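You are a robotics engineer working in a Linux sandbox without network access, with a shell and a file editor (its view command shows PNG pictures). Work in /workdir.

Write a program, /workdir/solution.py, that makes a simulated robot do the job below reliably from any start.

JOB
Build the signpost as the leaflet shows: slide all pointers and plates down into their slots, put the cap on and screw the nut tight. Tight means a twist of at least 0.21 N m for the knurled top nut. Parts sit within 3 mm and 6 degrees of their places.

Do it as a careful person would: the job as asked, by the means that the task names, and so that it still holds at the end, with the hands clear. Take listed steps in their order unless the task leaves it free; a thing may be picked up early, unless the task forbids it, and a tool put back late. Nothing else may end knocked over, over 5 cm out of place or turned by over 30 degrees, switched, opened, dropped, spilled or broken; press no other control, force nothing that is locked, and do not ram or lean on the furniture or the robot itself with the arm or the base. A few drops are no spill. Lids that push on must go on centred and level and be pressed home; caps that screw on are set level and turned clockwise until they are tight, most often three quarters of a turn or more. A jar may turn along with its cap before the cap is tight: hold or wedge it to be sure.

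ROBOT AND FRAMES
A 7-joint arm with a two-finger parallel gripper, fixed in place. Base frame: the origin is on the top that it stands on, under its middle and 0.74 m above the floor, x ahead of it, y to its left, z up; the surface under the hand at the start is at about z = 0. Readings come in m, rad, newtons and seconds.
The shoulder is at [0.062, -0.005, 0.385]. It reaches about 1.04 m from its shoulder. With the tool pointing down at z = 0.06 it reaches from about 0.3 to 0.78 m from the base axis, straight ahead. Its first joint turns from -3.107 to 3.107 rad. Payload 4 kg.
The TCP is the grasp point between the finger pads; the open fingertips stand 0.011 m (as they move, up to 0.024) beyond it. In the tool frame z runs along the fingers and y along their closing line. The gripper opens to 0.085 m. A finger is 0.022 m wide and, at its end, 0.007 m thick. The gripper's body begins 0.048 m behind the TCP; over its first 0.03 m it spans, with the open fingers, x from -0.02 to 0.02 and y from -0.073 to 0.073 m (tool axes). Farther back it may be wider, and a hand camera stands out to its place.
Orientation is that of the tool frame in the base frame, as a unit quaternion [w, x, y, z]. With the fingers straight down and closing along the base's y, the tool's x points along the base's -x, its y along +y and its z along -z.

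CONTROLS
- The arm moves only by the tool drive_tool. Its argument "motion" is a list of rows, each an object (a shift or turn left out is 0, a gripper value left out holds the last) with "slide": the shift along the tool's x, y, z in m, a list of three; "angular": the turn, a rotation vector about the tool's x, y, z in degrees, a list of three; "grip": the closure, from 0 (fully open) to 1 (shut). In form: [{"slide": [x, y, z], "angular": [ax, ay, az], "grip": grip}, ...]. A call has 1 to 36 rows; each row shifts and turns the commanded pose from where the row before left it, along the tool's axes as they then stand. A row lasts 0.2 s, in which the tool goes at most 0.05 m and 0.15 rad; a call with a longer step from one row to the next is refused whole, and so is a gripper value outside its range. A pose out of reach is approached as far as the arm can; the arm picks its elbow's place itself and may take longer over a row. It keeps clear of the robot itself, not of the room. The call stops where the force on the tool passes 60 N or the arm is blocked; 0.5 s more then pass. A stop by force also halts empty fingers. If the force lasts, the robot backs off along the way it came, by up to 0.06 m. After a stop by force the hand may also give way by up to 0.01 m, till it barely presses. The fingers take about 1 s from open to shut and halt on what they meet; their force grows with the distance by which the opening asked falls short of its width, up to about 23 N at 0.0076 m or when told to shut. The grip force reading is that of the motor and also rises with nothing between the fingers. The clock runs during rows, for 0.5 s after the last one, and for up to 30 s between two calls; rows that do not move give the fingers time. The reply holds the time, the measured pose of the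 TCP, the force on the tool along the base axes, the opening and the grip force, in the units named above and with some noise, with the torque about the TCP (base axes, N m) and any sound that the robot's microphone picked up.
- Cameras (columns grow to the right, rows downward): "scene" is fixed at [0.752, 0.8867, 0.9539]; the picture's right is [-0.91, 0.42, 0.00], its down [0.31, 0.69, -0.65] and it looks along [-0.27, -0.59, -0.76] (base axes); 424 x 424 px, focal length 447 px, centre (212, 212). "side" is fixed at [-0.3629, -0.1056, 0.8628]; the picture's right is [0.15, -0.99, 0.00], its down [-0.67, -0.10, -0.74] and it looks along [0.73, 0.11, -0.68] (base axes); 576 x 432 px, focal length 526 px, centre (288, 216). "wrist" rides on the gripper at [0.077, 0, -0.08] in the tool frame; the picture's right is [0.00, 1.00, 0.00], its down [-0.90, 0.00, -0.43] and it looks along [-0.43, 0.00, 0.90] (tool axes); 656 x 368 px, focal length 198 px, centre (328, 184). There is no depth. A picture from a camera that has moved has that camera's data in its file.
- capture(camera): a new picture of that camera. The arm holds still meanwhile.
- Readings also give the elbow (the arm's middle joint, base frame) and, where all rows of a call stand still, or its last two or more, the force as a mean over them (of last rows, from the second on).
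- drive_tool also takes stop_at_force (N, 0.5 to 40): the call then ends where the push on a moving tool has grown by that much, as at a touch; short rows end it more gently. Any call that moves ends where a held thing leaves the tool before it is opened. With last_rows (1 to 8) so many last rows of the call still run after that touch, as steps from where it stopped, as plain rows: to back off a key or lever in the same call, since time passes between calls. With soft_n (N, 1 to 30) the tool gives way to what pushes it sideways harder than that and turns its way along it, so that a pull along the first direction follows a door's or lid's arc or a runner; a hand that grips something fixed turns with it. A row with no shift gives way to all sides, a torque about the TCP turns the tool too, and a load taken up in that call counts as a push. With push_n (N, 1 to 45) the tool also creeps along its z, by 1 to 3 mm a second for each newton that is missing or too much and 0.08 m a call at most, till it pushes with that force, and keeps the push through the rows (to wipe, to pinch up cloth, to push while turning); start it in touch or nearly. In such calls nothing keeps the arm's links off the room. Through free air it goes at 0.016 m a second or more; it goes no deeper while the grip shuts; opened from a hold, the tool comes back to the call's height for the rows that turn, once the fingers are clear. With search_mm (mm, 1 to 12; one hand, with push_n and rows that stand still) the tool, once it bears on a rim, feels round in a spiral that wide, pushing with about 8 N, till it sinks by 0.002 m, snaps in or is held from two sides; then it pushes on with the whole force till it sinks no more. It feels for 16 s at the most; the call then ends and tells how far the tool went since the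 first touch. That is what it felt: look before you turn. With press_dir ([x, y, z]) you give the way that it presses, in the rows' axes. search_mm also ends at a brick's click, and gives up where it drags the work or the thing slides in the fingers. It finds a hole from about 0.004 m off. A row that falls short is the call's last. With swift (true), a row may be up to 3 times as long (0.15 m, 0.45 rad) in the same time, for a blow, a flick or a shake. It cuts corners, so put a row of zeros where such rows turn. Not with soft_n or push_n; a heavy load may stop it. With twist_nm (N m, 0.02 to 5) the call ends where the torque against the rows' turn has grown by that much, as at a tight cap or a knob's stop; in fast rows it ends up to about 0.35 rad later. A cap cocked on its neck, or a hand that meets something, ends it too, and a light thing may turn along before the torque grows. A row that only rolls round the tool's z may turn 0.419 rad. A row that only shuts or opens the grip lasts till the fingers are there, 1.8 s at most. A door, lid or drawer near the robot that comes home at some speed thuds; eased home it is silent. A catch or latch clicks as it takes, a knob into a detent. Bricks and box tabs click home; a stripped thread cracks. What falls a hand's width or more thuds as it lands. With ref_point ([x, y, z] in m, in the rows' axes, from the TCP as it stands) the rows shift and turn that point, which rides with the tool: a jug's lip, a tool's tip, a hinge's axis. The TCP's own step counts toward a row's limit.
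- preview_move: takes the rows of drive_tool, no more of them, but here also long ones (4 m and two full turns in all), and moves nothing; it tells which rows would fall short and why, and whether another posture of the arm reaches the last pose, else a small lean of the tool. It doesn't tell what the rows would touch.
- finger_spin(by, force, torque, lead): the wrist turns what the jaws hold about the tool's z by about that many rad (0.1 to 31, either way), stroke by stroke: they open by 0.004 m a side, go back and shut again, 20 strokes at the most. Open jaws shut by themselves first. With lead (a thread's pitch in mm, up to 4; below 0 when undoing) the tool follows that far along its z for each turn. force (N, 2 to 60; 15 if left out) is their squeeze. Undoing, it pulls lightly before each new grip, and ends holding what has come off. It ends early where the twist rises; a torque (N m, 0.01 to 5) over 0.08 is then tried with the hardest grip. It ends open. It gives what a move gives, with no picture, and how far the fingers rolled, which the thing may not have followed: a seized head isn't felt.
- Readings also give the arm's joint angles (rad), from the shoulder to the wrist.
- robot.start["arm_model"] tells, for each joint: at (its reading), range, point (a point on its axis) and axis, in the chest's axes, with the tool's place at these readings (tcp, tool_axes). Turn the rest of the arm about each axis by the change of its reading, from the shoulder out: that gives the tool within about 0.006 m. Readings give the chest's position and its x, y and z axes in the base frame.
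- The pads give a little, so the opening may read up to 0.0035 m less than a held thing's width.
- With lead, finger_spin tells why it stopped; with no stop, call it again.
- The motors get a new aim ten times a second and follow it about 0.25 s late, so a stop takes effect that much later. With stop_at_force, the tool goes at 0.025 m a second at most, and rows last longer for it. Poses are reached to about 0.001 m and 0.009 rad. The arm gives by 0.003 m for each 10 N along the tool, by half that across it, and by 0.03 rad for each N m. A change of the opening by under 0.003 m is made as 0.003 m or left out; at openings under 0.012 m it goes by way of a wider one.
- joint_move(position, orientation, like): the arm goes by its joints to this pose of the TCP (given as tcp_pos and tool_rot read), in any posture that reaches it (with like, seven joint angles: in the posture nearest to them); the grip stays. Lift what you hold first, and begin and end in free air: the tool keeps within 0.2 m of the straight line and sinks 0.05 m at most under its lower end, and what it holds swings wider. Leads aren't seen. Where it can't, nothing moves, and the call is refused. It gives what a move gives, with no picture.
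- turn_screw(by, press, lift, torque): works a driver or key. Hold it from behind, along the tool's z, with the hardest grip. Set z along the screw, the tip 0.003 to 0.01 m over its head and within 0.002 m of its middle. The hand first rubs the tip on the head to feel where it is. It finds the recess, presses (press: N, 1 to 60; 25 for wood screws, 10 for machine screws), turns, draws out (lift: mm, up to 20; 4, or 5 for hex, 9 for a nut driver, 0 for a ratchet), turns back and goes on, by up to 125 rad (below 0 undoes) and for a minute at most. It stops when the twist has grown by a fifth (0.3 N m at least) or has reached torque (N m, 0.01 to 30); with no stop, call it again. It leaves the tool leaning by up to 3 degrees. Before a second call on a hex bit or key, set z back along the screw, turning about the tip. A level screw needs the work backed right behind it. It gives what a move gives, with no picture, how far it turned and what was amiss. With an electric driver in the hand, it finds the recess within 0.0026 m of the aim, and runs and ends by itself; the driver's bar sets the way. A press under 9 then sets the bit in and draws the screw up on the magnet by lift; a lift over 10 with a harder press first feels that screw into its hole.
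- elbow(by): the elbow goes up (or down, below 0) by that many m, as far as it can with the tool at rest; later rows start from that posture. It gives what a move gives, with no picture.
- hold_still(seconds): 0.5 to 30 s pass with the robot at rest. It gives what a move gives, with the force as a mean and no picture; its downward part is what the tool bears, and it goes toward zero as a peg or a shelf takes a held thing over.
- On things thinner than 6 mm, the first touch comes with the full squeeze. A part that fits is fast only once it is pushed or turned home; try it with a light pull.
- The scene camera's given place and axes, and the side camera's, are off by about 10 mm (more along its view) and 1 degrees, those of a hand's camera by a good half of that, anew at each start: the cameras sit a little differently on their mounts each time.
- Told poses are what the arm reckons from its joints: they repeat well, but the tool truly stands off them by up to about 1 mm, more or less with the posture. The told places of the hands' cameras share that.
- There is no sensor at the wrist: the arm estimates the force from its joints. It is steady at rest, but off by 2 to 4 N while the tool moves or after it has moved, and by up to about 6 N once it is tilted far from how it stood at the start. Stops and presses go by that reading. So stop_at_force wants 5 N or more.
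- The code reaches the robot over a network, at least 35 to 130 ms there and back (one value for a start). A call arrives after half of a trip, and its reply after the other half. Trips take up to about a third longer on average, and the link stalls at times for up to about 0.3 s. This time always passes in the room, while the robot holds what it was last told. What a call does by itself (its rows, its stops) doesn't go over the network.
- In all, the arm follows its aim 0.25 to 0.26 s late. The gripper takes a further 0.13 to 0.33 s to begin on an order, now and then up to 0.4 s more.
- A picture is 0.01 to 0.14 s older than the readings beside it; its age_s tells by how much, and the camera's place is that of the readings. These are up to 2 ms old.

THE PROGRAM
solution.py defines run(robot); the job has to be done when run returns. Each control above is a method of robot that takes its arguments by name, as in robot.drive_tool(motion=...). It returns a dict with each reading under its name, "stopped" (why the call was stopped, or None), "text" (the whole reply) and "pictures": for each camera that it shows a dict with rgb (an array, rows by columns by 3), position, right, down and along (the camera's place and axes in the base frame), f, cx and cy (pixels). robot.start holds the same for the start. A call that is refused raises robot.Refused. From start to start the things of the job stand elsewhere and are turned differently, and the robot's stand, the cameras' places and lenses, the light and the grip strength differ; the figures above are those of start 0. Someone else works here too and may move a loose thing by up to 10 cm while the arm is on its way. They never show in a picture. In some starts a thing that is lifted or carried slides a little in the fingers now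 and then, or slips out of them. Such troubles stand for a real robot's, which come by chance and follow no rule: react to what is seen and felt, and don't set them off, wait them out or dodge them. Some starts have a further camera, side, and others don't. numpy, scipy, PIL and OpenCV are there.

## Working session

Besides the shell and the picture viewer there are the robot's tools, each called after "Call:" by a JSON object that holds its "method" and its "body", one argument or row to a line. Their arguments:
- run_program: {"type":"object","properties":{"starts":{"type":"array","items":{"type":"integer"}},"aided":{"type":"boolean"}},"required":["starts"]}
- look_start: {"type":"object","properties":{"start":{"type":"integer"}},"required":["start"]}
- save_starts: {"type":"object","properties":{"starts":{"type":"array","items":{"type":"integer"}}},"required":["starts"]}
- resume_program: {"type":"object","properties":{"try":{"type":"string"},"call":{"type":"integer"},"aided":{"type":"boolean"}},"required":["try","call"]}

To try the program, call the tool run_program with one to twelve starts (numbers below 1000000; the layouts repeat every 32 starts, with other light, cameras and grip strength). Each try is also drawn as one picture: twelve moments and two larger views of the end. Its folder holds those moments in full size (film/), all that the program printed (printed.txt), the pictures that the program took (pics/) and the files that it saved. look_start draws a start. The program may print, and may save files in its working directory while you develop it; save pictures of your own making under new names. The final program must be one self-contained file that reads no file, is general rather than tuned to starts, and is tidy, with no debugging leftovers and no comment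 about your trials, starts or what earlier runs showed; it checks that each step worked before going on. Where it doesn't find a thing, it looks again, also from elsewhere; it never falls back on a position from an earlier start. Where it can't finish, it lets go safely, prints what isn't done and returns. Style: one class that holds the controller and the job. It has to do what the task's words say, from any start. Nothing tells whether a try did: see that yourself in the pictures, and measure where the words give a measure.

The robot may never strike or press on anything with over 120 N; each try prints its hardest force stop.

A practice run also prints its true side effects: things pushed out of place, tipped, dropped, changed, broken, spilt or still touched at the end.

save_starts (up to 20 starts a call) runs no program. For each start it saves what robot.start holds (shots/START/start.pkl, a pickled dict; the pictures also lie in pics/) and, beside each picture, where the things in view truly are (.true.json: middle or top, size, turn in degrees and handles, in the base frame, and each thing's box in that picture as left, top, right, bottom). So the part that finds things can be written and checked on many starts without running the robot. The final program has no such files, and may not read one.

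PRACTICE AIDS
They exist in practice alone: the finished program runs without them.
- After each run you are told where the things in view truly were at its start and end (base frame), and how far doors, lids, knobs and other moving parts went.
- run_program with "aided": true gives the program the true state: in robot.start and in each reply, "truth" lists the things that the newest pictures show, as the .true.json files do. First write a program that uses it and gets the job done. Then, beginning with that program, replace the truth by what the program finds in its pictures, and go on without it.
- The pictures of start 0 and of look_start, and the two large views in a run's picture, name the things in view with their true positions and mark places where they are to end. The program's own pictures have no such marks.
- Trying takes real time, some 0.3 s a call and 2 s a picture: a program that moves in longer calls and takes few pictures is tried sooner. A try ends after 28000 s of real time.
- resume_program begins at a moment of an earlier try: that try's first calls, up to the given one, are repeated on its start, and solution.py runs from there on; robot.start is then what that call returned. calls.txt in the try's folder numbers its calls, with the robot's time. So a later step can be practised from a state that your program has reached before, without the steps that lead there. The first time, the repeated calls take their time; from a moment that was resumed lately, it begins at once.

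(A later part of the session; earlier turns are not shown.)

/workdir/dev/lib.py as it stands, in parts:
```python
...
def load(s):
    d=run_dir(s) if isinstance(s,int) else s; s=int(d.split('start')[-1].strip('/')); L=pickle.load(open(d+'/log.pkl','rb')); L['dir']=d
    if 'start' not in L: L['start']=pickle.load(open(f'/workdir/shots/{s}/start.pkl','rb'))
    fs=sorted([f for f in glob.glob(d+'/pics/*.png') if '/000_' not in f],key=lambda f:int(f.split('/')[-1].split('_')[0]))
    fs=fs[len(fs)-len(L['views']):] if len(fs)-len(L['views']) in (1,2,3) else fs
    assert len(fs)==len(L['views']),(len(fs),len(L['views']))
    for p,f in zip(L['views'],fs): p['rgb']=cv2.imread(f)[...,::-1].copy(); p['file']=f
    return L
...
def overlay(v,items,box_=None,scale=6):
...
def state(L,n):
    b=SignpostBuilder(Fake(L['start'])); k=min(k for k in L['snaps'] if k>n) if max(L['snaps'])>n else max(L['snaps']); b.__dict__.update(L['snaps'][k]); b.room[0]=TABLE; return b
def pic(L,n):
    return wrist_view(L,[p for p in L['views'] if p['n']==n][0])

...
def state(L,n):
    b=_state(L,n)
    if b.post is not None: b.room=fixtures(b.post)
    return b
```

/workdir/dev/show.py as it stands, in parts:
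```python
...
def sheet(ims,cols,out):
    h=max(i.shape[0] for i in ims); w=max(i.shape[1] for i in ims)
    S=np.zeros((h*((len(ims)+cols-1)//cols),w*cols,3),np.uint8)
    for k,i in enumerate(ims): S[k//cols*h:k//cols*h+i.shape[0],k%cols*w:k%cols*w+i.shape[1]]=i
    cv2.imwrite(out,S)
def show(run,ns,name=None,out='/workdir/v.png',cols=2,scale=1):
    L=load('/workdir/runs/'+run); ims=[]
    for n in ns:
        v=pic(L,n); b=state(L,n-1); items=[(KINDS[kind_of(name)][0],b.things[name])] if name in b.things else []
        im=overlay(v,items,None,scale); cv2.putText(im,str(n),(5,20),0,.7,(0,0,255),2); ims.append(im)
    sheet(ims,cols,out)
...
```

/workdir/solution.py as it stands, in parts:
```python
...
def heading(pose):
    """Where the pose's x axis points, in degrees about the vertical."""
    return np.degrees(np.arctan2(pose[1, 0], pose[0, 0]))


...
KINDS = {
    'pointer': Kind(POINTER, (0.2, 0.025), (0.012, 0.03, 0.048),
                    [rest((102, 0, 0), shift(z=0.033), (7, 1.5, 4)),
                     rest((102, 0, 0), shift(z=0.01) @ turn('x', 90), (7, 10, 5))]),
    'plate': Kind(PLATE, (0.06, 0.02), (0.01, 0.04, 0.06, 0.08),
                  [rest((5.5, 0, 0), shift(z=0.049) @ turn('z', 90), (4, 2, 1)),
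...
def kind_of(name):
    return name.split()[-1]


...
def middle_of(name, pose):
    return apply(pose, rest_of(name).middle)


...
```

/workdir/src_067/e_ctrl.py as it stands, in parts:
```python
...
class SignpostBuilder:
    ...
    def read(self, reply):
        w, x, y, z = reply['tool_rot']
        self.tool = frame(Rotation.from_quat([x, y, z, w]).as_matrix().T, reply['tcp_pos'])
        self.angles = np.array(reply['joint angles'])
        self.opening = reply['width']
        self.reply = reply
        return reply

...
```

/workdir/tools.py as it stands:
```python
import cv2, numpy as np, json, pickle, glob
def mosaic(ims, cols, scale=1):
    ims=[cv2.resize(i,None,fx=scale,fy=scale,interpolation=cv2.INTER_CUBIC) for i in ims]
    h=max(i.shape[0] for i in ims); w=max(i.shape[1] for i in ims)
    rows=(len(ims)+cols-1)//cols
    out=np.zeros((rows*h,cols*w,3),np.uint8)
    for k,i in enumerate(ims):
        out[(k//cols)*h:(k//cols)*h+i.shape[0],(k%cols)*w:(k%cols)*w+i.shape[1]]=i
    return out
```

```bash
cd /workdir; cat src/f_look.py; cat mk.sh nt.sh sb.sh dev/full.py dev/mkres.py tmp/r1.py; cat dev/lib.py
```

```text
    # ------------------------------------------------------------ looking

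    def look(self):
        """A picture of the hand's camera."""
        view = make_view(self.robot.capture(camera='wrist')['pictures']['wrist'])
        if self.mount is None:
            self.mount = inverse(self.tool) @ view.pose
        view.tool, view.pose = self.tool, self.tool @ self.mount
        links = arm_balls(forward(self.arm, self.angles)[1])[0, :10]
        paint(view.clear, view, [apply(view.tool, part) for part in finger_outlines(self.opening)]
              + [ball[:3] + ball[3] * grid_of(*[(0.8, 0.8)] * 3) for ball in links], 0)
        view.clear = cv2.erode(view.clear, np.ones((5, 5)) if self.post is not None else np.ones((25, 25)))
        if self.post is not None:
            view.table = paint(np.zeros_like(view.clear), view, [apply(self.post, BENCH_TOP.corners[0])], 1)
        return view

    def look_at(self, target, distance, dislike=None):
        """A picture of the target from about that distance. dislike gives a cost for each place of the camera."""
        eyes, costs = [], []
        for side, slant, stretch in product(range(0, 360, 20), (12, 25, 38, 50, 62), (1, 1.3, 1.7)):
            eyes.append(shift(*target) @ turn('z', side) @ turn('y', slant) @ shift(z=distance * stretch))
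            costs.append(slant / 40 + 3 * (stretch - 1))
        eyes = np.array(eyes)
        costs = costs + (dislike(eyes[:, :3, 3]) if dislike else np.zeros(len(eyes)))
        rolls = np.array([turn('x', 180) @ turn('z', roll) @ turn('x', -17) for roll in range(30, 360, 60)])
        poses = (eyes[:, None] @ rolls @ inverse(self.mount)).reshape(-1, 4, 4)
        self.go_to_free(poses, np.repeat(costs, len(rolls)) + np.arccos(-poses[:, 2, 2].clip(-1, 1)))
        return self.look()

    def look_closely(self, name, pose, earlier=(), from_the_side=False):
        """A picture that shows the thing's face unhidden, from another side than the earlier pictures."""
        shape, (length, _), _, _ = KINDS[kind_of(name)]
        middle, marks = middle_of(name, pose), apply(pose, shape.core[::3])
        face = {'pointer': pose[:3, 1], 'plate': pose[:3, 0], 'cap': pose[:3, 2], 'nut': UP}[kind_of(name)]
        one_sided = name == 'house name plate' and face[2] > -0.5 and not any(
            apply(inverse(pose), view.pose[:3, 3])[0] > 0.05 for view in earlier)
        screens = self.screens(name)

        def dislike(eyes):
            ways = unit(eyes - middle)
            hidden = [np.any([blocked(s, p, eye, marks, 0.99) for s, p in screens], 0).mean() for eye in eyes]
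            same = sum(np.maximum(0, 1 - np.linalg.norm(ways - unit(v.pose[:3, 3] - middle), axis=1) / 0.9)
                       for v in earlier)
            facing = ways @ face if one_sided else np.abs(ways @ face)
            return (6 * np.array(hidden) + 4 * np.maximum(0, 0.55 - facing) + 4 * same
                    + 6 * from_the_side * ways[:, 2])
        return self.look_at(middle, 0.17 + 0.35 * length, dislike)

    def find_post(self):
        """Find the post, tell its front by the slots, and learn on it how the hand's camera truly sits."""
        views = [make_view(self.robot.capture(camera='scene')['pictures']['scene']), self.look()]
        here, roll = self.tool[:3, 3], -np.sign(self.angles[6] + 1e-3) * np.array([100, 120, 80])
        for _ in range(3):
            for place, votes in post_sites(views):
                if votes > 0.4 or (len(views) == 4 and votes > 0.05):
                    try:
                        return self.inspect_post(place)
                    except Setback:
                        self.room = [TABLE]
            views.append(self.over_post(here, 0.42, heading(self.aim) + roll))
        raise Setback('the post was not found')

    def over_post(self, place, height, degrees):
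        """Take the upright hand over a place, with its camera on the side of one of these bearings."""
        poses = np.array([shift(*place[:2], height) @ turn('z', d) @ shift(x) @ turn('x', 180)
                          for x in (-0.02, 0.01) for d in degrees])
        self.go_to_free(poses, np.repeat([0, 0.5], len(degrees)))
        return self.look()

    def inspect_post(self, place):
        self.room = [TABLE, box(shift(*place), (-70, -70, 0), (70, 70, 255))]
        views = [self.over_post(place, 0.34, range(0, 360, 20))]
        post, match = post_in(views[0], shift(*place), 0.045, range(0, 360, 5))
        if match < 0.3:
            raise Setback('no post here')
        bearing = heading(self.aim)
        for offset in sorted((90, 180, 270), reverse=bool(self.angles[6] > 0)):
            with suppress(Setback):
                views.append(self.over_post(post[:2, 3], 0.305, bearing + offset + np.array([0, 10, -10])))
        views.append(self.over_post(post[:2, 3], 0.42, heading(self.aim) + np.array([0, 15, -15])))
        mount, post, match = calibrate(views, self.mount, post, rough=True)
        if match < 0.35:
            raise Setback('no post here')
        self.mount, self.post, self.room = mount, post, fixtures(post)
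        return views

    def refine_post(self, views):
        """Slanted views of the post's top settle what the upright ones leave open."""
        top, slanted = apply(self.post, [0, 0, POST_TOP]), []
        for side in (30, 150, 270):
            wanted = apply(self.post @ shift(z=POST_TOP) @ turn('z', side) @ turn('y', 55), 0.13 * UP)
            slanted.append(self.look_at(top, 0.13, lambda eyes: 40 * np.linalg.norm(eyes - wanted, axis=1)))
        self.mount, self.post, _ = calibrate(views + slanted, self.mount, self.post, rough=False)

    def table_only(self, views, but):
        """The views with all blanked out that is known not to be the thing asked for, or a base of it."""
        for shape, pose in ((ROBOT, np.eye(4)), (POST, self.post), (POST_FOOT, self.post)):
            views = without(views, shape, pose)
        if but == 'leaflet':
            return views
        views = without(views, ROLLING_SPACE if kind_of(but) == 'nut' else BENCH_TOP, self.post, outside=True)
        bases = {'plate': ['rack', 'stand'], 'rack': []}.get(kind_of(but), ['rack'])
        for name, pose in self.things.items():
            if name not in (but, self.held) and kind_of(name) not in bases:
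                views = without(views, shape_of(name), pose)
        return views

    def in_sight(self, views, name, pose):
        """The views with just those things blanked out that hide some of the part at this pose."""
        marks, cut = apply(pose, shape_of(name).core), []
        for view in views:
            for shape, place in self.screens(name):
                if blocked(shape, place, view.pose[:3, 3], marks, 0.97).any():
                    view, = without([view], shape, place)
            cut.append(view)
        return cut

    def screens(self, name):
        """The shapes and poses of the things that may hide this one."""
        others = [(shape_of(n), pose) for n, pose in self.things.items() if n != name and n in (*STEPS, 'leaflet')]
        return [(POST, self.post), (ROBOT, np.eye(4))] + others

    def leaning(self, views, name, so_far):
        """Where the find so far is weak, try whether a flat part leans against something, in whatever attitude.
        Gives the better find."""
        if so_far[0] > 0.55 or kind_of(name) not in ALIKE:
            return so_far
        shape, middle, bare = shape_of(name), shift(*rest_of(name).middle), views
        for other, place in self.screens(name):
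            bare = without(bare, other, place)
            if other is LEAFLET or colour_of(name) in ('white', 'brown'):       # what has some of the same colour
                views = without(views, other, place)
        coloured = [np.minimum(2.5 * shade(view, colour_of(name)), 1) for view in views]
        signs = [like - (1 - like) * view.clear for like, view in zip(coloured, bare)]
        bar, best = max(so_far[0] + 0.1, 0.55), so_far
        for rough in self.expected(name) + attitudes(views, signs, name, self.post, self.chance):
            near = best_views(self.in_sight(best_views(views, shape, rough, 8), name, rough), shape, rough, 4)
            if len(near) > (shape is PLATE):
                homed = best_of([home_in(near, name, rough @ middle @ turn('z', end), inverse(middle),
                                         [0.02, 0.004, 0.004, 0.15, 0.05, 0.05], self.chance) for end in (0, 180)])
                score, pose = best_of([way_round(near, name, start) for start in (rough, homed[1])])
                if score > bar and (shape is PLATE or reading(near, name, pose) > 0.45):
                    bar, best = score, (score, self.right_way_up(name, near, pose))
        return best

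    def expected(self, name):
        """Poses where the thing is likely to be: where it was, or for a plate beside the other one."""
        if name in self.things:
            return [self.things[name]]
        beside = self.things.get('snowflake plate')
        return [beside @ shift(y=y) for y in (0.09, -0.09)] if name == 'house name plate' and beside is not None else []

    def stand_under_plates(self):
        """The stand shows too little of itself while the plates are in it, but they tell where it is."""
        plates = [self.things.get(name) for name in STEPS if kind_of(name) == 'plate']
        if all(pose is not None and pose[2, 3] > 0.04 for pose in plates):
            a, b = (pose[:2, 3] + 0.0055 * pose[:2, 0] for pose in plates)
            if np.linalg.norm(a - b) < 0.12:
                return shift(*(a + b) / 2) @ turn('z', np.degrees(np.arctan2(*(a - b)[::-1])))
        return None

    def search(self, name, views, close_by=True):
        """The thing's likeness in these views and its pose. The place where it is expected has the first say."""
        if name == 'plate stand' and self.stand_under_plates() is not None:
            return 1, self.stand_under_plates()
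        views, finds = self.table_only(views, name), []

        def weighed(score, pose):
            if kind_of(name) != 'pointer' or pose is None:
                return score, pose
            legible = reading(views, name, pose)
            if name != 'brown pointer':
                return score * (1 - 0.5 * close_by * ramp(legible, 0.4, 0.2) if legible >= 0 else 0.2), pose
            score = min(score + 0.15 * ramp(legible, 0.6, 0.75), 0.7)   # the wooden stands look like it, but for words
            return score * (0.3 + 0.85 * ramp(legible, 0.3, 0.65)), pose

        for pose in self.expected(name):
            site = shift(*middle_of(name, pose)[:2]) @ turn('z', heading(pose) + 90 * (kind_of(name) == 'plate'))
            finds += [weighed(*polish(views, name, pose)), weighed(*place_at(views, name, site, self.chance))]
        score, pose = best_of(finds)
        bar = score + 0.3 * (score > DOUBTFUL)
        for site in sites(views, name, self.post, 6 if name == 'brown pointer' else 3) if bar < 0.7 else []:
            found = weighed(*place_at(views, name, site, self.chance))
            if found[0] > bar:
                bar, (score, pose) = found[0], found
        if close_by and score > DOUBTFUL:
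            found = weighed(*propped(views, name, pose, self.chance))
            if found[0] > max(score + 0.1, 0.5):
                score, pose = found
        two_ways = pose is not None and kind_of(name) in ('pointer', 'plate', 'cap')
        return score, self.right_way_up(name, views if close_by else [], pose) if two_ways else pose

    def right_way_up(self, name, views, pose):
        """The part's pose, turned over if its looks, or else where it was before, say that its top is the other way."""
        likely = pose[2, 2]
        for last in self.expected(name):        # a sign that topples falls with its top away from where it stood
            likely += pose[:3, 2] @ (last[:3, 2] + 10 * (middle_of(name, pose) - middle_of(name, last)) * [1, 1, 0])
        if kind_of(name) == 'pointer':
            up, down = legibility(views, name, pose).T
            lead = np.maximum(up, down) ** 2 @ (up - down) + 0.01 * likely
        elif kind_of(name) == 'cap':
            lead = 3 * likely + sum(recess_lead(view, pose) for view in views)
        else:
            lead = 0.005 * likely + (top_heaviness(views, pose) if name == 'house name plate' else 0)
        return pose if lead >= 0 else turned_over(name, pose)

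    def survey(self, views, names, lost=True):
        """Look over the table's four quarters and note where these things are. Gives those that are in doubt."""
        views, doubtful = list(views), []
        marks = apply(self.post @ shift(*self.chance.uniform(-0.04, 0.04, 2)), lattice((-300, 300), (-170, 130), [0]))
        for mark in sorted(marks, key=lambda m: np.arctan2(m[1], m[0]) * np.sign(-self.tool[1, 3])):
            with suppress(Setback):
                views.append(self.look_at(mark, 0.42))
        for name in names:
            self.things.pop(name, None)
            for _ in range(2):
                found = self.search(name, views, close_by=False)
                score, pose = self.leaning(views, name, found) if lost else found
                if score > (0.05 if name in STEPS else DOUBTFUL):
                    self.things[name] = pose
                if score > 0.5:
                    break
            else:
                doubtful.append(name)
        return doubtful

    def locate(self, name):
        """Measure a thing's pose from close by, and look for it if it is not where it was. Gives the pictures."""
        earlier = []
        for _ in range(6):
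            if name not in self.things:
                self.survey(earlier, [name])
                continue
            before = self.things[name]
            try:
                views = [self.look_closely(name, before, earlier[-1:])]
                views.append(self.look_closely(name, before, views))
            except Setback:                     # a place that can't be looked at is likely a false find
                del self.things[name]
                raise
            earlier += views
            score, pose = self.leaning(earlier[-6:], name, self.search(name, views))
            if score > 0.37 and np.linalg.norm(middle_of(name, pose) - middle_of(name, before)) < 0.05:
                self.things[name] = pose
                self.check_neighbours(name, views)
                return views
            if score <= 0.37:                   # it may have been moved between the two pictures
                score, pose = self.search(name, views[1:])
            if score > 0.37:
                self.things[name] = pose
            else:
                self.survey(earlier, [name])
        self.things.pop(name, None)
        raise Setback(f'the {name} was not found')

    def loose(self, but):
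        """The other parts that are known to lie about."""
        return [name for name in STEPS if name not in (but, *self.done) and name in self.things]

    def apart(self, name, other):
        return np.linalg.norm(middle_of(name, self.things[name]) - middle_of(other, self.things[other]))

    def check_neighbours(self, name, views):
        """Correct the places of the loose things round a part, where its pictures show them elsewhere."""
        for other in self.loose(name):
            if self.apart(name, other) < 0.16:
                there, _ = polish(self.table_only(views, other), other, self.things[other])
                score, pose = self.search(other, views) if there < 0.3 else (0, None)
                if score > 0.5:
                    self.things[other] = pose

    def gauge(self):
        """Measure how the held part sits between the fingers, against three different backgrounds.
        Tells whether it shows there, and still much as it was grasped."""
        start, views = self.aim, [self.look()]
        for side in (1, -1):
            aside = shift(z=0.008) @ start @ [shift(0.4 * y, y) for y in side * np.array([0.035, 0.02, 0.008, 0])]
            self.drive([aside[np.minimum(self.room_at(aside), 0.008).argmax()]])
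            views.append(self.look())
        self.drive([start])
        self.check_grip()
        match, pose = between_fingers(views, self.mount, self.held, self.grasped)
        if match > 0.3:
            self.in_hand = pose
        return match > 0.3 and abs(step_of(pose @ inverse(self.grasped))[4]) < np.radians(12)

    def sight_post(self, view):
        """By how much this picture shows the post shifted: the arm's own small errors differ with its posture."""
        screens = [(shape_of(self.held), view.tool @ self.in_hand)]
        screens += [(shape_of(name), self.things[name]) for name in self.done]
        seen = fit(POST, self.post, [view], np.array([0.0006, 0.0006, 0, 0, 0, 0]), (2.5, 1.5, 1.2),
                   pair=lambda *given: sharp_edges(*given, screens))
        return seen[:3, 3] - self.post[:3, 3]

    def height_on_post(self, name):
        """How far above its seat the part shows, or None if it isn't on the post."""
        shape, seat = shape_of(name), self.post @ seat_of(name)
        heights = np.arange(-0.003, rise_of(name), 0.001)
        poses, views = np.array([shift(z=h) @ seat for h in heights]), []
        for _ in range(3):
            views.append(self.look_closely(name, seat, views, from_the_side=True))
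            scores = (contrast(views[-1:], shape, colour_of(name), seat, poses)
                      + edge_match(views[-1], shape, seat, poses, [(POST, self.post)]))
            if scores.max() > 0.55:
                return heights[scores.argmax()]
        return None
#!/bin/sh
cd /workdir; cat src/*.py dev/debug.py dev/trace.py "$@" > solution.py; python -m py_compile solution.py
#!/bin/sh
grep -v '^         \.' runs/$1/notes.txt | cut -c1-${2:-210}
#!/bin/sh
# setbacks etc. of a batch
for d in runs/$1_start*; do echo "== ${d#runs/}"; grep -E 'SETBACK|REFUSED|POSTURE|PRESSED|Traceback|Error|survey|SOUND|STOPPED' $d/notes.txt | grep -v -E 'changed by as much|torque asked|survey$' | sed 's/; the commanded pose is now the measured one//; s/@ attempt//; s/|.\{4\}\]/]/' | cut -c1-${2:-200}; done
def run(robot):
    b=SignpostBuilder(Spy(robot))
    try: b.work()
    except Exception: note(traceback.format_exc())
    finally: finish(b)
import sys,pickle,base64,glob
exec(open('/workdir/dev/lib.py').read())
def build(run,n,script,done=()):
    L=pickle.load(open(f'/workdir/runs/{run}/log.pkl','rb'))
    k=max(k for k in L['snaps'] if k<=n); state={'snap':L['snaps'][k],'start':L['start']}
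    src=''.join(open(f).read() for f in sorted(glob.glob('/workdir/src/*.py')))+open('/workdir/dev/debug.py').read()+open('/workdir/dev/trace.py').read()
    src+='\nimport base64\nSTATE=pickle.loads(base64.b64decode(%r))\n'%base64.b64encode(pickle.dumps(state))
    src+='''
def resumed(robot):
    robot.start={**STATE['start'],**robot.start}
    spy=Spy(robot); spy.n=%d; b=SignpostBuilder(spy); b.__dict__.update(STATE['snap']); b.aim=b.tool; b.room=fixtures(b.post)
    return b
'''%n
    open('/workdir/solution.py','w').write(src+open(script).read()); print('snap',k,state['snap']['held'],state['snap']['done'])
build(sys.argv[1],int(sys.argv[2]),sys.argv[3])
def run(robot):
    b=resumed(robot); b.read(robot.start); b.aim=b.tool
    try:
        todo=[n for n in STEPS if n not in b.done]
        if b.on_post: todo=todo[:2]
        else: todo=todo[:1]
        for n in todo: note('BUILT',n,b.attempt(b.build,n))
    except Exception: note(traceback.format_exc())
    finally: finish(b)
import sys,glob,pickle,json,time,types
sys.path.insert(0,'/workdir')
exec(''.join(open(f).read() for f in sorted(glob.glob('/workdir/src/*.py'))))
from tools import mosaic
def truth_pose(t):
    k=kind_of(t['name']); p=shift(*t['centre'])@turn('z',t['yaw'])
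    return p@{'pointer':shift(-.1025),'plate':shift(-.0055),'cap':shift(z=-.008),'nut':shift(z=-.0125)}.get(k,np.eye(4))
def run_dir(s):
    return sorted(glob.glob(f'/workdir/runs/00[6-9]_start{s}'))[0]
def load(s):
    d=run_dir(s) if isinstance(s,int) else s; s=int(d.split('start')[-1].strip('/')); L=pickle.load(open(d+'/log.pkl','rb')); L['dir']=d
    if 'start' not in L: L['start']=pickle.load(open(f'/workdir/shots/{s}/start.pkl','rb'))
    fs=sorted([f for f in glob.glob(d+'/pics/*.png') if '/000_' not in f],key=lambda f:int(f.split('/')[-1].split('_')[0]))
    fs=fs[len(fs)-len(L['views']):] if len(fs)-len(L['views']) in (1,2,3) else fs
    assert len(fs)==len(L['views']),(len(fs),len(L['views']))
    for p,f in zip(L['views'],fs): p['rgb']=cv2.imread(f)[...,::-1].copy(); p['file']=f
    return L
def wrist_view(L,p):
    v=make_view(p); r=p['reply'] or L['start']; v.opening=r['width']; w,x,y,z=r['tool_rot']; v.tool=frame(Rotation.from_quat([x,y,z,w]).as_matrix().T,r['tcp_pos'])
    v.pose=v.pose@L['lens'] if 'lens' in L else v.tool@L['mount']
    links=arm_balls(forward(arm_model(L['start']),np.array(r['joint angles']))[1])[0,:10]
    paint(v.clear,v,[apply(v.tool,q) for q in finger_outlines(v.opening)]+[ball[:3] + ball[3] * grid_of(*[(0.8, 0.8)] * 3) for ball in links],0); v.clear=cv2.erode(v.clear,np.ones((5,5)))
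    v.n=p['n']
    if L.get('post') is not None and p['n']>8: v.table=paint(np.zeros_like(v.clear),v,[apply(L['post'],BENCH_TOP.corners[0])],1)
    return v
class Fake:
    def __init__(s,start): s.start=start
def overlay(v,items,box_=None,scale=6):
    im=np.clip(v.rgb[...,::-1],0,255).astype(np.uint8)
    x0,y0,x1,y1=box_ or (0,0,im.shape[1],im.shape[0])
    im=cv2.resize(im[y0:y1,x0:x1],None,fx=scale,fy=scale,interpolation=cv2.INTER_CUBIC)
    for it in items:
        shape,pose=it[:2]; col=it[2] if len(it)>2 else (0,255,0)
        _,px,_=seen_edges(v,shape,pose,it[3] if len(it)>3 else ())
        for p in px: cv2.circle(im,(int(((p[0]-x0+.5)*scale-.5)*16),int(((p[1]-y0+.5)*scale-.5)*16)),16 if scale>1.5 else 8,col,-1,cv2.LINE_AA,4)
    return im
def mm(step): return np.round(np.array(step)*[1e3,1e3,1e3,57.3,57.3,57.3],2)
np.set_printoptions(suppress=True,linewidth=200)
def state(L,n):
    b=SignpostBuilder(Fake(L['start'])); k=min(k for k in L['snaps'] if k>n) if max(L['snaps'])>n else max(L['snaps']); b.__dict__.update(L['snaps'][k]); b.room[0]=TABLE; return b
def pic(L,n):
    return wrist_view(L,[p for p in L['views'] if p['n']==n][0])

def angle_between(a,b): return np.degrees(np.arccos(np.clip(np.dot(a,b),-1,1)))
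_state=state
def state(L,n):
    b=_state(L,n)
    if b.post is not None: b.room=fixtures(b.post)
    return b
```

```bash
cd /workdir; ls runs/068_start241 runs/068_start209 | head -40; ./nt.sh 068_start241 | tail -80
```

```text
runs/068_start209:
calls.txt
film
film.png
log.pkl
notes.txt
pics
printed.txt
solution.py

runs/068_start241:
calls.txt
film
film.png
log.pkl
notes.txt
pics
printed.txt
solution.py
[ 199| 221] 77  picked (x42 z19 l-0) last [0.83, 1, 0.77]
[ 215| 241] 86  gauge (x42 z19 l-0) w 0.004 [ 0.  -0.   0.4 -0.  -0.1 -0. ] d[ 0  0 -1] yaw-0 tilt0/0 m 0.86
[ 225| 252] 98   steps 8 sight [ 0.1 -0.1] [0. 0.] [ 0.1 -0.1]
[ 232| 260] 101  let go
[ 238| 264] 105 height green pointer -1 d[-1  0  2] yaw-0 tilt0/1
[ 238| 269] 105 in the way of brown pointer : post cap
[ 256| 281] 112 locate post cap d[0 0 0] yaw-0 tilt1/0 0.89 
[ 276| 296] 122  picked (x0 z25 l-0) last [0.89, 1, 0.84]
[ 290| 320] 132  gauge (x0 z25 l-0) w 0.0452 [-0.   0.   0.1 -0.   1.1  0. ] d[-1  0  0] yaw-0 tilt1/0 m 0.88
[ 296| 326] call 134 drive_tool STOPPED stopped in row 8: the force on the tool changed by as much as was asked; the commanded pose now lies on the row's line, as far along as the tool got
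[ 299| 328] 136  let go
[ 299| 328] 136  parked
[ 316| 346] 142 locate brown pointer d[ 0  1 -1] yaw-0 tilt0/0 0.8 0.82/0.59
[ 340| 361] 150  picked (x55 z19 l30) last [0.54, 1, 0.84]
[ 355| 378] 161  gauge (x55 z19 l30) w 0.004 [-1.3 -0.  -0.1 -0.   0.1 -0. ] d[ 0  1 -1] yaw0 tilt0/0 m 0.81
[ 366| 389] 175   steps 10 sight [0.  0.2] [0.1 0.1] [ 0.5 -0. ]
[ 376| 398] 178  let go
[ 384| 404] 182 height brown pointer -1 d[0 1 2] yaw-0 tilt0/1
[ 401| 422] 188 locate red pointer d[-1  0 -1] yaw0 tilt0/0 0.81 0.77/0.56
[ 422| 435] 196  picked (x55 z19 l-30) last [0.83, 1, 0.8]
[ 431| 447] 204  gauge (x55 z19 l-30) w 0.004 [-0.  -0.1 -0.4 -0.   0.1 -0. ] d[0 0 0] yaw0 tilt0/0 m 0.94
[ 441| 457] 216   steps 8 sight [0.  0.1] [-0.5  0.1] [-0.   0.1]
[ 447| 463] 219  let go
[ 453| 467] 222 height red pointer -1 d[-1  0  2] yaw-0 tilt0/1
[ 470| 486] 229 locate pink pointer d[0 0 0] yaw1 tilt1/0 0.7 0.76/0.40
[ 487| 499] 237  picked (x42 z25 l-0) last [0.76, 1, 0.64]
[ 498| 512] 246  gauge (x42 z25 l-0) w 0.004 [-0.1 -0.1  0.4 -0.  -0.  -0. ] d[-1  1  0] yaw-0 tilt0/0 m 0.79
[ 509| 523] 259   steps 9 sight [-0.1 -0.1] [-0.1 -0.1] [ 0.2 -0.1]
[ 517| 530] 262  let go
[ 521| 533] 265 height pink pointer -1 d[0 0 2] yaw-0 tilt0/1
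[ 538| 553] 271 locate blue pointer d[ 0 -1 -2] yaw0 tilt80/81 0.76 0.67/0.48
[ 556| 571] call 275 drive_tool STOPPED stopped in row 15: the force on the tool changed by as much as was asked; the commanded pose now lies on the row's line, as far along as the tool got
[ 559| 574] 277 DRAGGED blue pointer [ 0.662 -0.654  0.032]
[ 559| 574] 277 SETBACK no hold on the blue pointer was in reach @ build fetch pick
[ 573| 594] 282 locate blue pointer d[-1  0  0] yaw0 tilt83/82 0.85 0.71/0.48
[ 589| 609] call 286 drive_tool STOPPED stopped in row 11: the force on the tool changed by as much as was asked; the commanded pose now lies on the row's line, as far along as the tool got
[ 592| 612] 288 DRAGGED blue pointer [ 0.641 -0.643  0.032]
[ 592| 612] 288 SETBACK no hold on the blue pointer was in reach @ build fetch pick
[ 611| 636] 294 locate blue pointer d[ 0 -1  0] yaw0 tilt75/75 0.82 0.73/0.51
[ 634| 656] call 300 drive_tool STOPPED stopped in row 10: the force on the tool changed by as much as was asked; the commanded pose now lies on the row's line, as far along as the tool got
[ 637| 659] 302 SETBACK the arm stopped: it fell short @ build fetch pick drag move
[ 652| 680] 307 locate blue pointer d[0 0 1] yaw1 tilt72/75 0.8 0.67/0.48
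[ 666| 694] call 311 drive_tool STOPPED stopped in row 13: the force on the tool changed by as much as was asked; the commanded pose now lies on the row's line, as far along as the tool got
[ 669| 697] 313 SETBACK the arm stopped: it fell short @ build fetch pick drag move
[ 688| 718] 320 locate blue pointer d[ 0  0 -1] yaw-0 tilt90/90 0.83 0.67/0.52
[ 709| 738] call 326 drive_tool STOPPED stopped in row 8: the force on the tool changed by as much as was asked; the commanded pose now lies on the row's line, as far along as the tool got
[ 712| 742] 328 SETBACK the arm stopped: it fell short @ build fetch pick drag move
[ 729| 767] 333 locate blue pointer d[-1  0 -1] yaw-0 tilt91/91 0.82 0.70/0.48
[ 746| 785] call 337 drive_tool STOPPED stopped in row 8: the force on the tool changed by as much as was asked; the commanded pose now lies on the row's line, as far along as the tool got
[ 749| 788] 339 DRAGGED blue pointer [ 0.621 -0.637  0.017]
[ 749| 788] 339 SETBACK no hold on the blue pointer was in reach @ build fetch pick
[ 768| 813] 344 locate blue pointer d[-2  0 -1] yaw0 tilt91/90 0.84 0.72/0.48
[ 768| 820] 344 SETBACK no hold on the blue pointer was in reach @ build fetch pick
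[ 797| 854] 349 locate blue pointer d[-1  0 -1] yaw0 tilt91/90 0.83 0.69/0.48
[ 797| 860] 349 SETBACK no hold on the blue pointer was in reach @ build fetch pick
[ 825| 893] 354 locate blue pointer d[-1  0 -1] yaw-0 tilt91/90 0.82 0.69/0.48
[ 825| 900] 354 SETBACK no hold on the blue pointer was in reach @ build fetch pick
[ 856| 934] 361 locate blue pointer d[-1  0  0] yaw-0 tilt91/90 0.83 0.70/0.49
[ 856| 938] 361 SETBACK no hold on the blue pointer was in reach @ build fetch pick
[ 886| 971] 367 locate blue pointer d[-1  0  0] yaw-0 tilt91/90 0.84 0.70/0.49
[ 886| 974] 367 SETBACK no hold on the blue pointer was in reach @ build fetch pick
[ 913|1003] 373 locate blue pointer d[-1  0 -1] yaw0 tilt91/90 0.82 0.67/0.51
[ 913|1010] 373 SETBACK no hold on the blue pointer was in reach @ build fetch pick
[ 945|1046] 379 locate blue pointer d[-1  0 -1] yaw-0 tilt91/90 0.83 0.72/0.48
[ 945|1053] 379 SETBACK no hold on the blue pointer was in reach @ build fetch pick
[ 974|1089] 384 locate blue pointer d[-1  0 -1] yaw0 tilt90/90 0.83 0.67/0.48
[ 974|1095] 384 SETBACK no hold on the blue pointer was in reach @ build fetch pick
[1003|1129] 391 locate blue pointer d[-1  0 -1] yaw-0 tilt91/90 0.83 0.67/0.48
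[1003|1134] 391 SETBACK no hold on the blue pointer was in reach @ build fetch pick
[1034|1170] 399 locate blue pointer d[-1  1  0] yaw0 tilt91/90 0.81 0.75/0.50
[1034|1177] 399 SETBACK no hold on the blue pointer was in reach @ build fetch pick
[1071|1216] 407 locate blue pointer d[-1  1  0] yaw-0 tilt90/90 0.83 0.69/0.49
[1071|1224] 407 SETBACK no hold on the blue pointer was in reach @ build fetch pick
[1110|1265] 414 locate blue pointer d[-1  0  0] yaw0 tilt91/90 0.83 0.72/0.53
[1110|1271] 414 SETBACK no hold on the blue pointer was in reach @ build fetch pick
[1150|1310] 424 locate blue pointer d[-1  0  0] yaw-0 tilt91/90 0.83 0.72/0.51
[1150|1315] 424 SETBACK no hold on the blue pointer was in reach @ build fetch pick
[1183|1351] 431 locate blue pointer d[-1  0 -1] yaw-0 tilt91/90 0.82 0.67/0.48
[1183|1360] 431 SETBACK no hold on the blue pointer was in reach @ build fetch pick
[1197|1369] end 4
```

View /workdir/runs/068_start241/film.png

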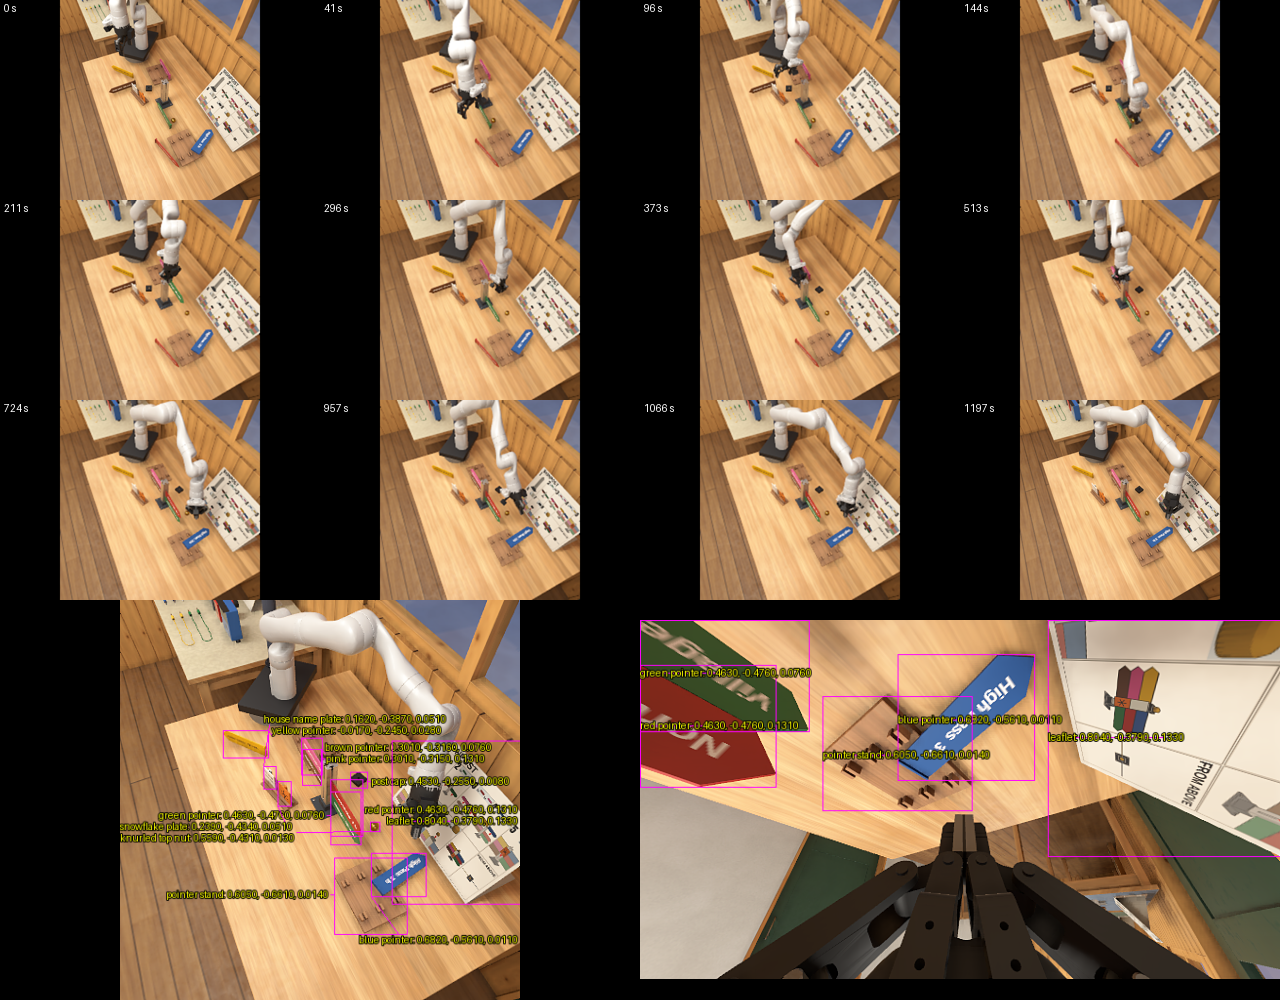

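```bash
cd /workdir; ls runs/068_start241/pics | sed -n 1,400p | tr '\n' ' '; python - <<'E'
exec(open('dev/lib.py').read())
L=load('runs/068_start241')
print(L.keys()); print(sorted(L['snaps']))
print([(p['n'],p['file'].split('/')[-1]) for p in L['views'] if 262<p['n']<350])
E
cat dev/show.py; cat dev/trace.py | head -80
```

```text
000_scene.json 000_scene.png 000_side.json 000_side.png 000_wrist.json 000_wrist.png 001_scene.json 001_scene.png 002_wrist.json 002_wrist.png 004_wrist.json 004_wrist.png 007_wrist.json 007_wrist.png 010_wrist.json 010_wrist.png 013_wrist.json 013_wrist.png 015_wrist.json 015_wrist.png 018_wrist.json 018_wrist.png 022_wrist.json 022_wrist.png 024_wrist.json 024_wrist.png 028_wrist.json 028_wrist.png 032_wrist.json 032_wrist.png 036_wrist.json 036_wrist.png 042_wrist.json 042_wrist.png 045_wrist.json 045_wrist.png 048_wrist.json 048_wrist.png 055_wrist.json 055_wrist.png 057_wrist.json 057_wrist.png 062_wrist.json 062_wrist.png 071_wrist.json 071_wrist.png 073_wrist.json 073_wrist.png 075_wrist.json 075_wrist.png 085_wrist.json 085_wrist.png 088_wrist.json 088_wrist.png 092_wrist.json 092_wrist.png 102_wrist.json 102_wrist.png 104_wrist.json 104_wrist.png 106_wrist.json 106_wrist.png 109_wrist.json 109_wrist.png 111_wrist.json 111_wrist.png 113_wrist.json 113_wrist.png 128_wrist.json 128_wrist.png 133_wrist.json 133_wrist.png 136_wrist.json 136_wrist.png 143_wrist.json 143_wrist.png 153_wrist.json 153_wrist.png 155_wrist.json 155_wrist.png 157_wrist.json 157_wrist.png 166_wrist.json 166_wrist.png 170_wrist.json 170_wrist.png 175_wrist.json 175_wrist.png 186_wrist.json 186_wrist.png 188_wrist.json 188_wrist.png 190_wrist.json 190_wrist.png 193_wrist.json 193_wrist.png 195_wrist.json 195_wrist.png 197_wrist.json 197_wrist.png 213_wrist.json 213_wrist.png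 218_wrist.json 218_wrist.png 220_wrist.json 220_wrist.png 224_wrist.json 224_wrist.png 232_wrist.json 232_wrist.png 234_wrist.json 234_wrist.png 236_wrist.json 236_wrist.png 239_wrist.json 239_wrist.png 241_wrist.json 241_wrist.png 243_wrist.json 243_wrist.png 256_wrist.json 256_wrist.png 261_wrist.json 261_wrist.png 264_wrist.json 264_wrist.png 268_wrist.json 268_wrist.png 277_wrist.json 277_wrist.png 279_wrist.json 279_wrist.png 281_wrist.json 281_wrist.png 284_wrist.json 284_wrist.png 286_wrist.json 286_wrist.png 288_wrist.json 288_wrist.png 302_wrist.json 302_wrist.png 306_wrist.json 306_wrist.png 308_wrist.json 308_wrist.png 318_wrist.json 318_wrist.png 320_wrist.json 320_wrist.png 330_wrist.json 330_wrist.png 333_wrist.json 333_wrist.png 345_wrist.json 345_wrist.png 348_wrist.json 348_wrist.png 357_wrist.json 357_wrist.png 362_wrist.json 362_wrist.png 374_wrist.json 374_wrist.png 376_wrist.json 376_wrist.png 386_wrist.json 386_wrist.png 388_wrist.json 388_wrist.png 391_wrist.json 391_wrist.png 393_wrist.json 393_wrist.png 397_wrist.json 397_wrist.png 399_wrist.json 399_wrist.png 402_wrist.json 402_wrist.png 407_wrist.json 407_wrist.png 411_wrist.json 411_wrist.png 413_wrist.json 413_wrist.png 417_wrist.json 417_wrist.png 420_wrist.json 420_wrist.png 424_wrist.json 424_wrist.png 426_wrist.json 426_wrist.png 430_wrist.json 430_wrist.png 432_wrist.json 432_wrist.png 435_wrist.json 435_wrist.png 439_wrist.json 439_wrist.png 444_wrist.json 444_wrist.png 448_wrist.json 448_wrist.png 455_wrist.json 455_wrist.png 457_wrist.json 457_wrist.png 460_wrist.json 460_wrist.png 464_wrist.json 464_wrist.png 471_wrist.json 471_wrist.png 475_wrist.json 475_wrist.png 479_wrist.json 479_wrist.png 482_wrist.json 482_wrist.png dict_keys(['views', 'post', 'mount', 'truth', 'snaps', 'start',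 'dir'])
[0, 3, 5, 7, 9, 11, 13, 15, 16, 18, 20, 21, 23, 24, 26, 27, 29, 30, 31, 33, 34, 36, 38, 39, 40, 41, 43, 45, 46, 47, 49, 50, 51, 52, 53, 54, 56, 58, 60, 61, 62, 63, 64, 65, 66, 68, 69, 71, 72, 74, 75, 76, 77, 78, 79, 80, 82, 84, 86, 87, 89, 91, 93, 94, 95, 96, 97, 98, 99, 100, 101, 102, 103, 104, 106, 107, 108, 110, 111, 113, 114, 115, 116, 117, 119, 120, 121, 122, 123, 124, 125, 126, 128, 130, 132, 133, 134, 135, 136, 137, 138, 140, 141, 143, 144, 145, 147, 148, 149, 150, 151, 152, 153, 154, 155, 157, 159, 161, 162, 164, 166, 168, 169, 170, 171, 172, 173, 174, 175, 176, 177, 178, 179, 180, 181, 183, 184, 185, 187, 189, 190, 191, 193, 194, 195, 196, 197, 198, 200, 202, 204, 205, 207, 209, 211, 212, 213, 214, 215, 216, 217, 218, 219, 220, 221, 223, 224, 225, 227, 228, 230, 231, 232, 234, 235, 236, 237, 238, 239, 240, 242, 244, 246, 247, 249, 251, 253, 254, 255, 256, 257, 258, 259, 260, 261, 262, 263, 264, 266, 267, 268, 270, 272, 273, 274, 275, 276, 277, 278, 279, 281, 283, 284, 285, 286, 287, 288, 289, 290, 292, 293, 295, 296, 297, 298, 299, 300, 301, 302, 303, 304, 306, 308, 309, 310, 311, 312, 313, 314, 315, 317, 318, 319, 321, 322, 323, 324, 325, 326, 327, 328, 329, 330, 332, 334, 335, 336, 337, 338, 339, 340, 341, 343, 345, 346, 348, 350, 351, 353, 355, 356, 358, 359, 360, 362, 363, 364, 366, 368, 369, 371, 372, 374, 375, 376, 378, 380, 381, 383, 385, 386, 388, 389, 390, 392, 393, 394, 396, 397, 398, 400, 401, 402, 403, 404, 406, 408, 409, 411, 412, 413, 415, 416, 417, 418, 419, 421, 422, 423, 425, 426, 427, 429, 430, 432]
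[(265, '302_wrist.png'), (269, '306_wrist.png'), (271, '308_wrist.png'), (280, '318_wrist.png'), (282, '320_wrist.png'), (291, '330_wrist.png'), (294, '333_wrist.png'), (305, '345_wrist.png'), (307, '348_wrist.png'), (316, '357_wrist.png'), (320, '362_wrist.png'), (331, '374_wrist.png'), (333, '376_wrist.png'), (342, '386_wrist.png'), (344, '388_wrist.png'), (347, '391_wrist.png'), (349, '393_wrist.png')]
exec(open('/workdir/dev/lib.py').read())
def sheet(ims,cols,out):
    h=max(i.shape[0] for i in ims); w=max(i.shape[1] for i in ims)
    S=np.zeros((h*((len(ims)+cols-1)//cols),w*cols,3),np.uint8)
    for k,i in enumerate(ims): S[k//cols*h:k//cols*h+i.shape[0],k%cols*w:k%cols*w+i.shape[1]]=i
    cv2.imwrite(out,S)
def show(run,ns,name=None,out='/workdir/v.png',cols=2,scale=1):
    L=load('/workdir/runs/'+run); ims=[]
    for n in ns:
        v=pic(L,n); b=state(L,n-1); items=[(KINDS[kind_of(name)][0],b.things[name])] if name in b.things else []
        im=overlay(v,items,None,scale); cv2.putText(im,str(n),(5,20),0,.7,(0,0,255),2); ims.append(im)
    sheet(ims,cols,out)
def caps(run,a,b):
    L=pickle.load(open('/workdir/runs/'+run+'/log.pkl','rb')); return [p['n'] for p in L['views'] if a<=p['n']<=b]
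def crops(L,ns,name,half=70,scale=2,shade_of=None,fitted=True):
    ims=[]
    for n in ns:
        p=[p for p in L['views'] if p['n']==n][0]; b=state(L,n); L['mount']=b.mount; v=wrist_view(L,p)
        t=[t for t in p['truth'] or [] if t['name']==name]
        if not t: continue
        c=project(v,np.array(t[0]['centre'])).astype(int); c=np.clip(c,half,[656-half,368-half]); bx=(c[0]-half,c[1]-half,c[0]+half,c[1]+half)
        im=overlay(v,[(KINDS[kind_of(name)][0],b.things[name])] if fitted and name in b.things else [],bx,scale); cv2.putText(im,str(n),(5,20),0,.6,(0,0,255),2); ims.append(im)
        if shade_of:
            m=shade(v,shade_of)[bx[1]:bx[3],bx[0]:bx[2]]; ims.append(cv2.cvtColor(cv2.resize((m*255).clip(0,255).astype(np.uint8),None,fx=scale,fy=scale),cv2.COLOR_GRAY2BGR))
            print(n,np.median(tints(v)[c[1]-6:c[1]+6,c[0]-12:c[0]+12].reshape(-1,3),0).round(2))
    return ims
import traceback
np.set_printoptions(suppress=True,linewidth=200)
def mm(step): return np.round(np.array(step)*[1e3,1e3,1e3,57.3,57.3,57.3],1)
def mid_true(n,P): return apply(P,{'pointer':[.1025,0,0],'plate':[.0055,0,0],'cap':[0,0,.008],'nut':[0,0,.0125],'rack':[0,0,.014],'stand':[0,0,.013],'leaflet':[0,0,.1325]}[kind_of(n)])
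def versus(b,n,P):
    t=b.robot.truth.get(n)
    if P is None: return 'None'
    if t is None: return str((mid_true(n,P)*1000).round())
    per={'cap':90,'nut':1e-9,'stand':180}.get(kind_of(n),360)
    return 'd%s yaw%.0f tilt%.0f/%s'%(((mid_true(n,P)-t['centre'])*1000).round().astype(int),(heading(P)-t['yaw']+per/2)%per-per/2,angle_between(P[:3,2],UP),t['tilt'])
def hs(kind,h):
    H=HOLDS[kind]; g=H.grip[h]; z=-g[:3,2]
    return '(x%.0f z%.0f l%.0f%s%s%s)'%(g[0,3]*1000,g[2,3]*1000,np.degrees(np.arctan2(z[0],np.hypot(z[1],z[2]))),'' if H.fits[h] else '*',' edge' if kind=='pointer' and H.width[h]>.01 else ' T' if H.width[h]<.0039 else '',' tip' if H.tipped[h,2,2]<1 else '')
def wrap(name,after):
    f=getattr(SignpostBuilder,name)
    def g(b,*a,**k):
        r=f(b,*a,**k)
        try: after(b,r,*a,**k)
        except Exception: note(traceback.format_exc())
        return r
    setattr(SignpostBuilder,name,g)
def snap(b):
    return {k:(dict(v) if isinstance(v,dict) else list(v) if isinstance(v,list) else v) for k,v in vars(b).items() if k in('post','mount','things','done','held','on_post','in_hand','grasped','hold','room','aim','tool','angles','opening')}
SNAPS={}
NOMINAL=frame([[0,1,0],[-.903,0,-.4297],[-.4297,0,.903]],[.077,0,-.08])
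wrap('find_post',lambda b,r:note(b.robot.n,'post',b.post[:2,3].round(4),round(heading(b.post),1),'lens',mm(step_of(inverse(NOMINAL)@b.mount))))
wrap('refine_post',lambda b,r,v:note(b.robot.n,'post',b.post[:2,3].round(4),round(heading(b.post),1),'lens',mm(step_of(inverse(NOMINAL)@b.mount))))
SC={}; RU={}
_ru=legibility
def legibility(v,n,P):
    r=_ru(v,n,P); RU[n]='%.2f/%.2f'%tuple(r.max(0)); return r
wrap('search',lambda b,r,n,v,**k:SC.__setitem__(n,round(float(r[0]),2)))
def off(b,n):
    t=b.robot.truth.get(n); P=b.things.get(n)
    return P is None or SC[n]<.45 or (t is not None and np.abs(mid_true(n,P)-t['centre']).max()>.012)
wrap('survey',lambda b,r,v,names,**k:note(b.robot.n,'survey',*['| '+n[:5]+' %.2f '%SC[n]+versus(b,n,b.things.get(n)) for n in names if len(names)==1 or off(b,n)]))
wrap('press_down',lambda b,r,n,h:note(b.robot.n,'PRESSED',n,h))
wrap('screw',lambda b,r,h:note(b.robot.n,' screw',r))
wrap('locate',lambda b,r,n:note(b.robot.n,'locate',n,versus(b,n,b.things.get(n)),SC[n],RU.get(n,'')))
wrap('gauge',lambda b,r:note(b.robot.n,' gauge',hs(kind_of(b.held),b.hold),'w',b.opening,mm(step_of(b.in_hand@HOLDS[kind_of(b.held)].grip[b.hold])),versus(b,b.held,b.tool@b.in_hand),'m',*MATCH) or MATCH.clear())
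MATCH=[]
_bf=between_fingers
def between_fingers(*a):
    r=_bf(*a); MATCH.append(round(r[0],2)); return r
wrap('let_go',lambda b,r,P:note(b.robot.n,' let go'))
wrap('height_on_post',lambda b,r,n:note(b.robot.n,'height',n,r and round(r*1000),versus(b,n,b.post@seat_of(n))))
IN=[None]
_feel=SignpostBuilder.feel_in
def feel(b,seat,depth):
    IN[0]=seat; IN[1:]=[[]]
    try: return _feel(b,seat,depth)
    finally:
        IN[0]=None; note(b.robot.n,'  steps',len(IN[1]),'sight',*SIGHT); SIGHT.clear()
        for l in IN[1]: print('         .',l,file=NOTES)
SignpostBuilder.feel_in=feel
SIGHT=[]
wrap('sight_post',lambda b,r,v:SIGHT.append((r@(b.post@IN[0])[:3,:3]*1000).round(1)[:2]))
def stepped(b,r):
    if IN[0] is None: return
    foot=shift(z=UNDERSIDE[kind_of(b.held)]); G=b.post@shift(z=rise_of(b.held))@IN[0]@foot
    IN[1].append('%d %s lag%s F%s'%(b.robot.n,mm(step_of(inverse(G)@b.tool@b.in_hand@foot)),((b.tool[:3,3]-b.aim[:3,3])@G[:3,:3]*1000).round(1),(np.array(b.reply['force'])@G[:3,:3]).round(1)))
wrap('check_grip',stepped)
_rec=SignpostBuilder.recover
def rec(b):
    import sys; e=sys.exc_info()[1]
    note(b.robot.n,'SETBACK',str(e).replace('; the commanded pose is now the measured one',''),'@',' '.join(f.name for f in traceback.extract_tb(e.__traceback__) if f.name not in('g','feel','attempt'))); _rec(b)
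SignpostBuilder.recover=rec
wrap('explore',lambda b,r,*a:note(b.robot.n,'  explored',r and len(r)))
wrap('drag',lambda b,r,n,*a:note(b.robot.n,'DRAGGED',n,b.things[n][:3,3].round(3)))
wrap('park',lambda b,r:note(b.robot.n,' parked'))
wrap('in_the_way',lambda b,r,n:r and note(b.robot.n,'in the way of',n,':',r))
_read=SignpostBuilder.read
def read_(b,reply):
    SNAPS[getattr(b.robot,'n',0)]=snap(b); return _read(b,reply)
SignpostBuilder.read=read_
def finish(b):
    save({'post':b.post,'mount':b.mount,'truth':b.robot.truth,'snaps':SNAPS,'start':{k:v for k,v in b.robot.start.items() if k not in('pictures','truth')}}); note('end',len(b.done))

_lk=likeness
def likeness(v,sh,c,P):
```

```bash
cd /workdir; export OMP_NUM_THREADS=1; cmp solution.py tmp/final_067.py && echo same; cat > tmp/l17.py <<'E'
exec(open('dev/show.py').read())
L=load('runs/068_start241')
ims=[]
for n in (269,271,294,344):
    v=pic(L,n); b=state(L,n)
    items=[(KINDS[kind_of(k)][0],p) for k,p in b.things.items() if k in('blue pointer','first rack','second rack','leaflet')]
    im=overlay(v,items,None,1); ims.append(im)
sheet(ims,2,'v.png')
b=state(L,271)
for k,p in b.things.items(): print(k,p[:3,3].round(3),round(heading(p)),middle_of(k,p).round(3))
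print(b.things['blue pointer'].round(3)); print(b.post.round(3))
print(b.arm.shoulder,b.arm.upper,b.arm.fore,b.arm.hand,b.arm.limits)
E
python tmp/l17.py
```

```text
same
leaflet [ 0.805 -0.378  0.   ] -46 [ 0.805 -0.378  0.   ]
green pointer [ 0.39  -0.404  0.078] -45 [ 0.462 -0.476  0.078]
red pointer [ 0.39  -0.404  0.132] -45 [ 0.462 -0.476  0.132]
pink pointer [ 0.373 -0.387  0.132] 135 [ 0.301 -0.315  0.132]
blue pointer [ 0.668 -0.683  0.032] 70 [ 0.702 -0.588  0.017]
yellow pointer [ 0.084 -0.26   0.028] 171 [-0.017 -0.244  0.028]
snowflake plate [ 0.241 -0.429  0.051] -121 [ 0.239 -0.433  0.051]
house name plate [ 0.165 -0.382  0.051] -121 [ 0.162 -0.387  0.051]
plate stand [ 0.2  -0.41  0.  ] -31 [ 0.2  -0.41  0.  ]
brown pointer [ 0.373 -0.387  0.078] 135 [ 0.301 -0.315  0.078]
post cap [ 0.452 -0.254  0.   ] -30 [ 0.452 -0.254  0.008]
knurled top nut [ 0.558 -0.431  0.   ] 180 [ 0.558 -0.431  0.012]
first rack [ 0.604 -0.661  0.   ] -45 [ 0.604 -0.661  0.   ]
second rack [ 0.25  -0.161 -0.   ] -49 [ 0.25  -0.161 -0.   ]
[[ 0.332 -0.108  0.937  0.668]
 [ 0.932  0.194 -0.307 -0.683]
 [-0.149  0.975  0.165  0.032]
 [ 0.     0.     0.     1.   ]]
[[ 0.707  0.708  0.     0.381]
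 [-0.708  0.707  0.    -0.396]
 [ 0.     0.     1.     0.   ]
 [ 0.     0.     0.     1.   ]]
[0.0602 0.0001 0.3847] 0.42079214301607276 0.31434803936804767 0.309500110060126 [[-3.05433  3.05433]
 [-2.19911  2.19911]
 [-3.05433  3.05433]
 [ 0.03491  2.53073]
 [-3.05433  3.05433]
 [-2.04204  2.04204]
 [-3.05433  3.05433]]
```

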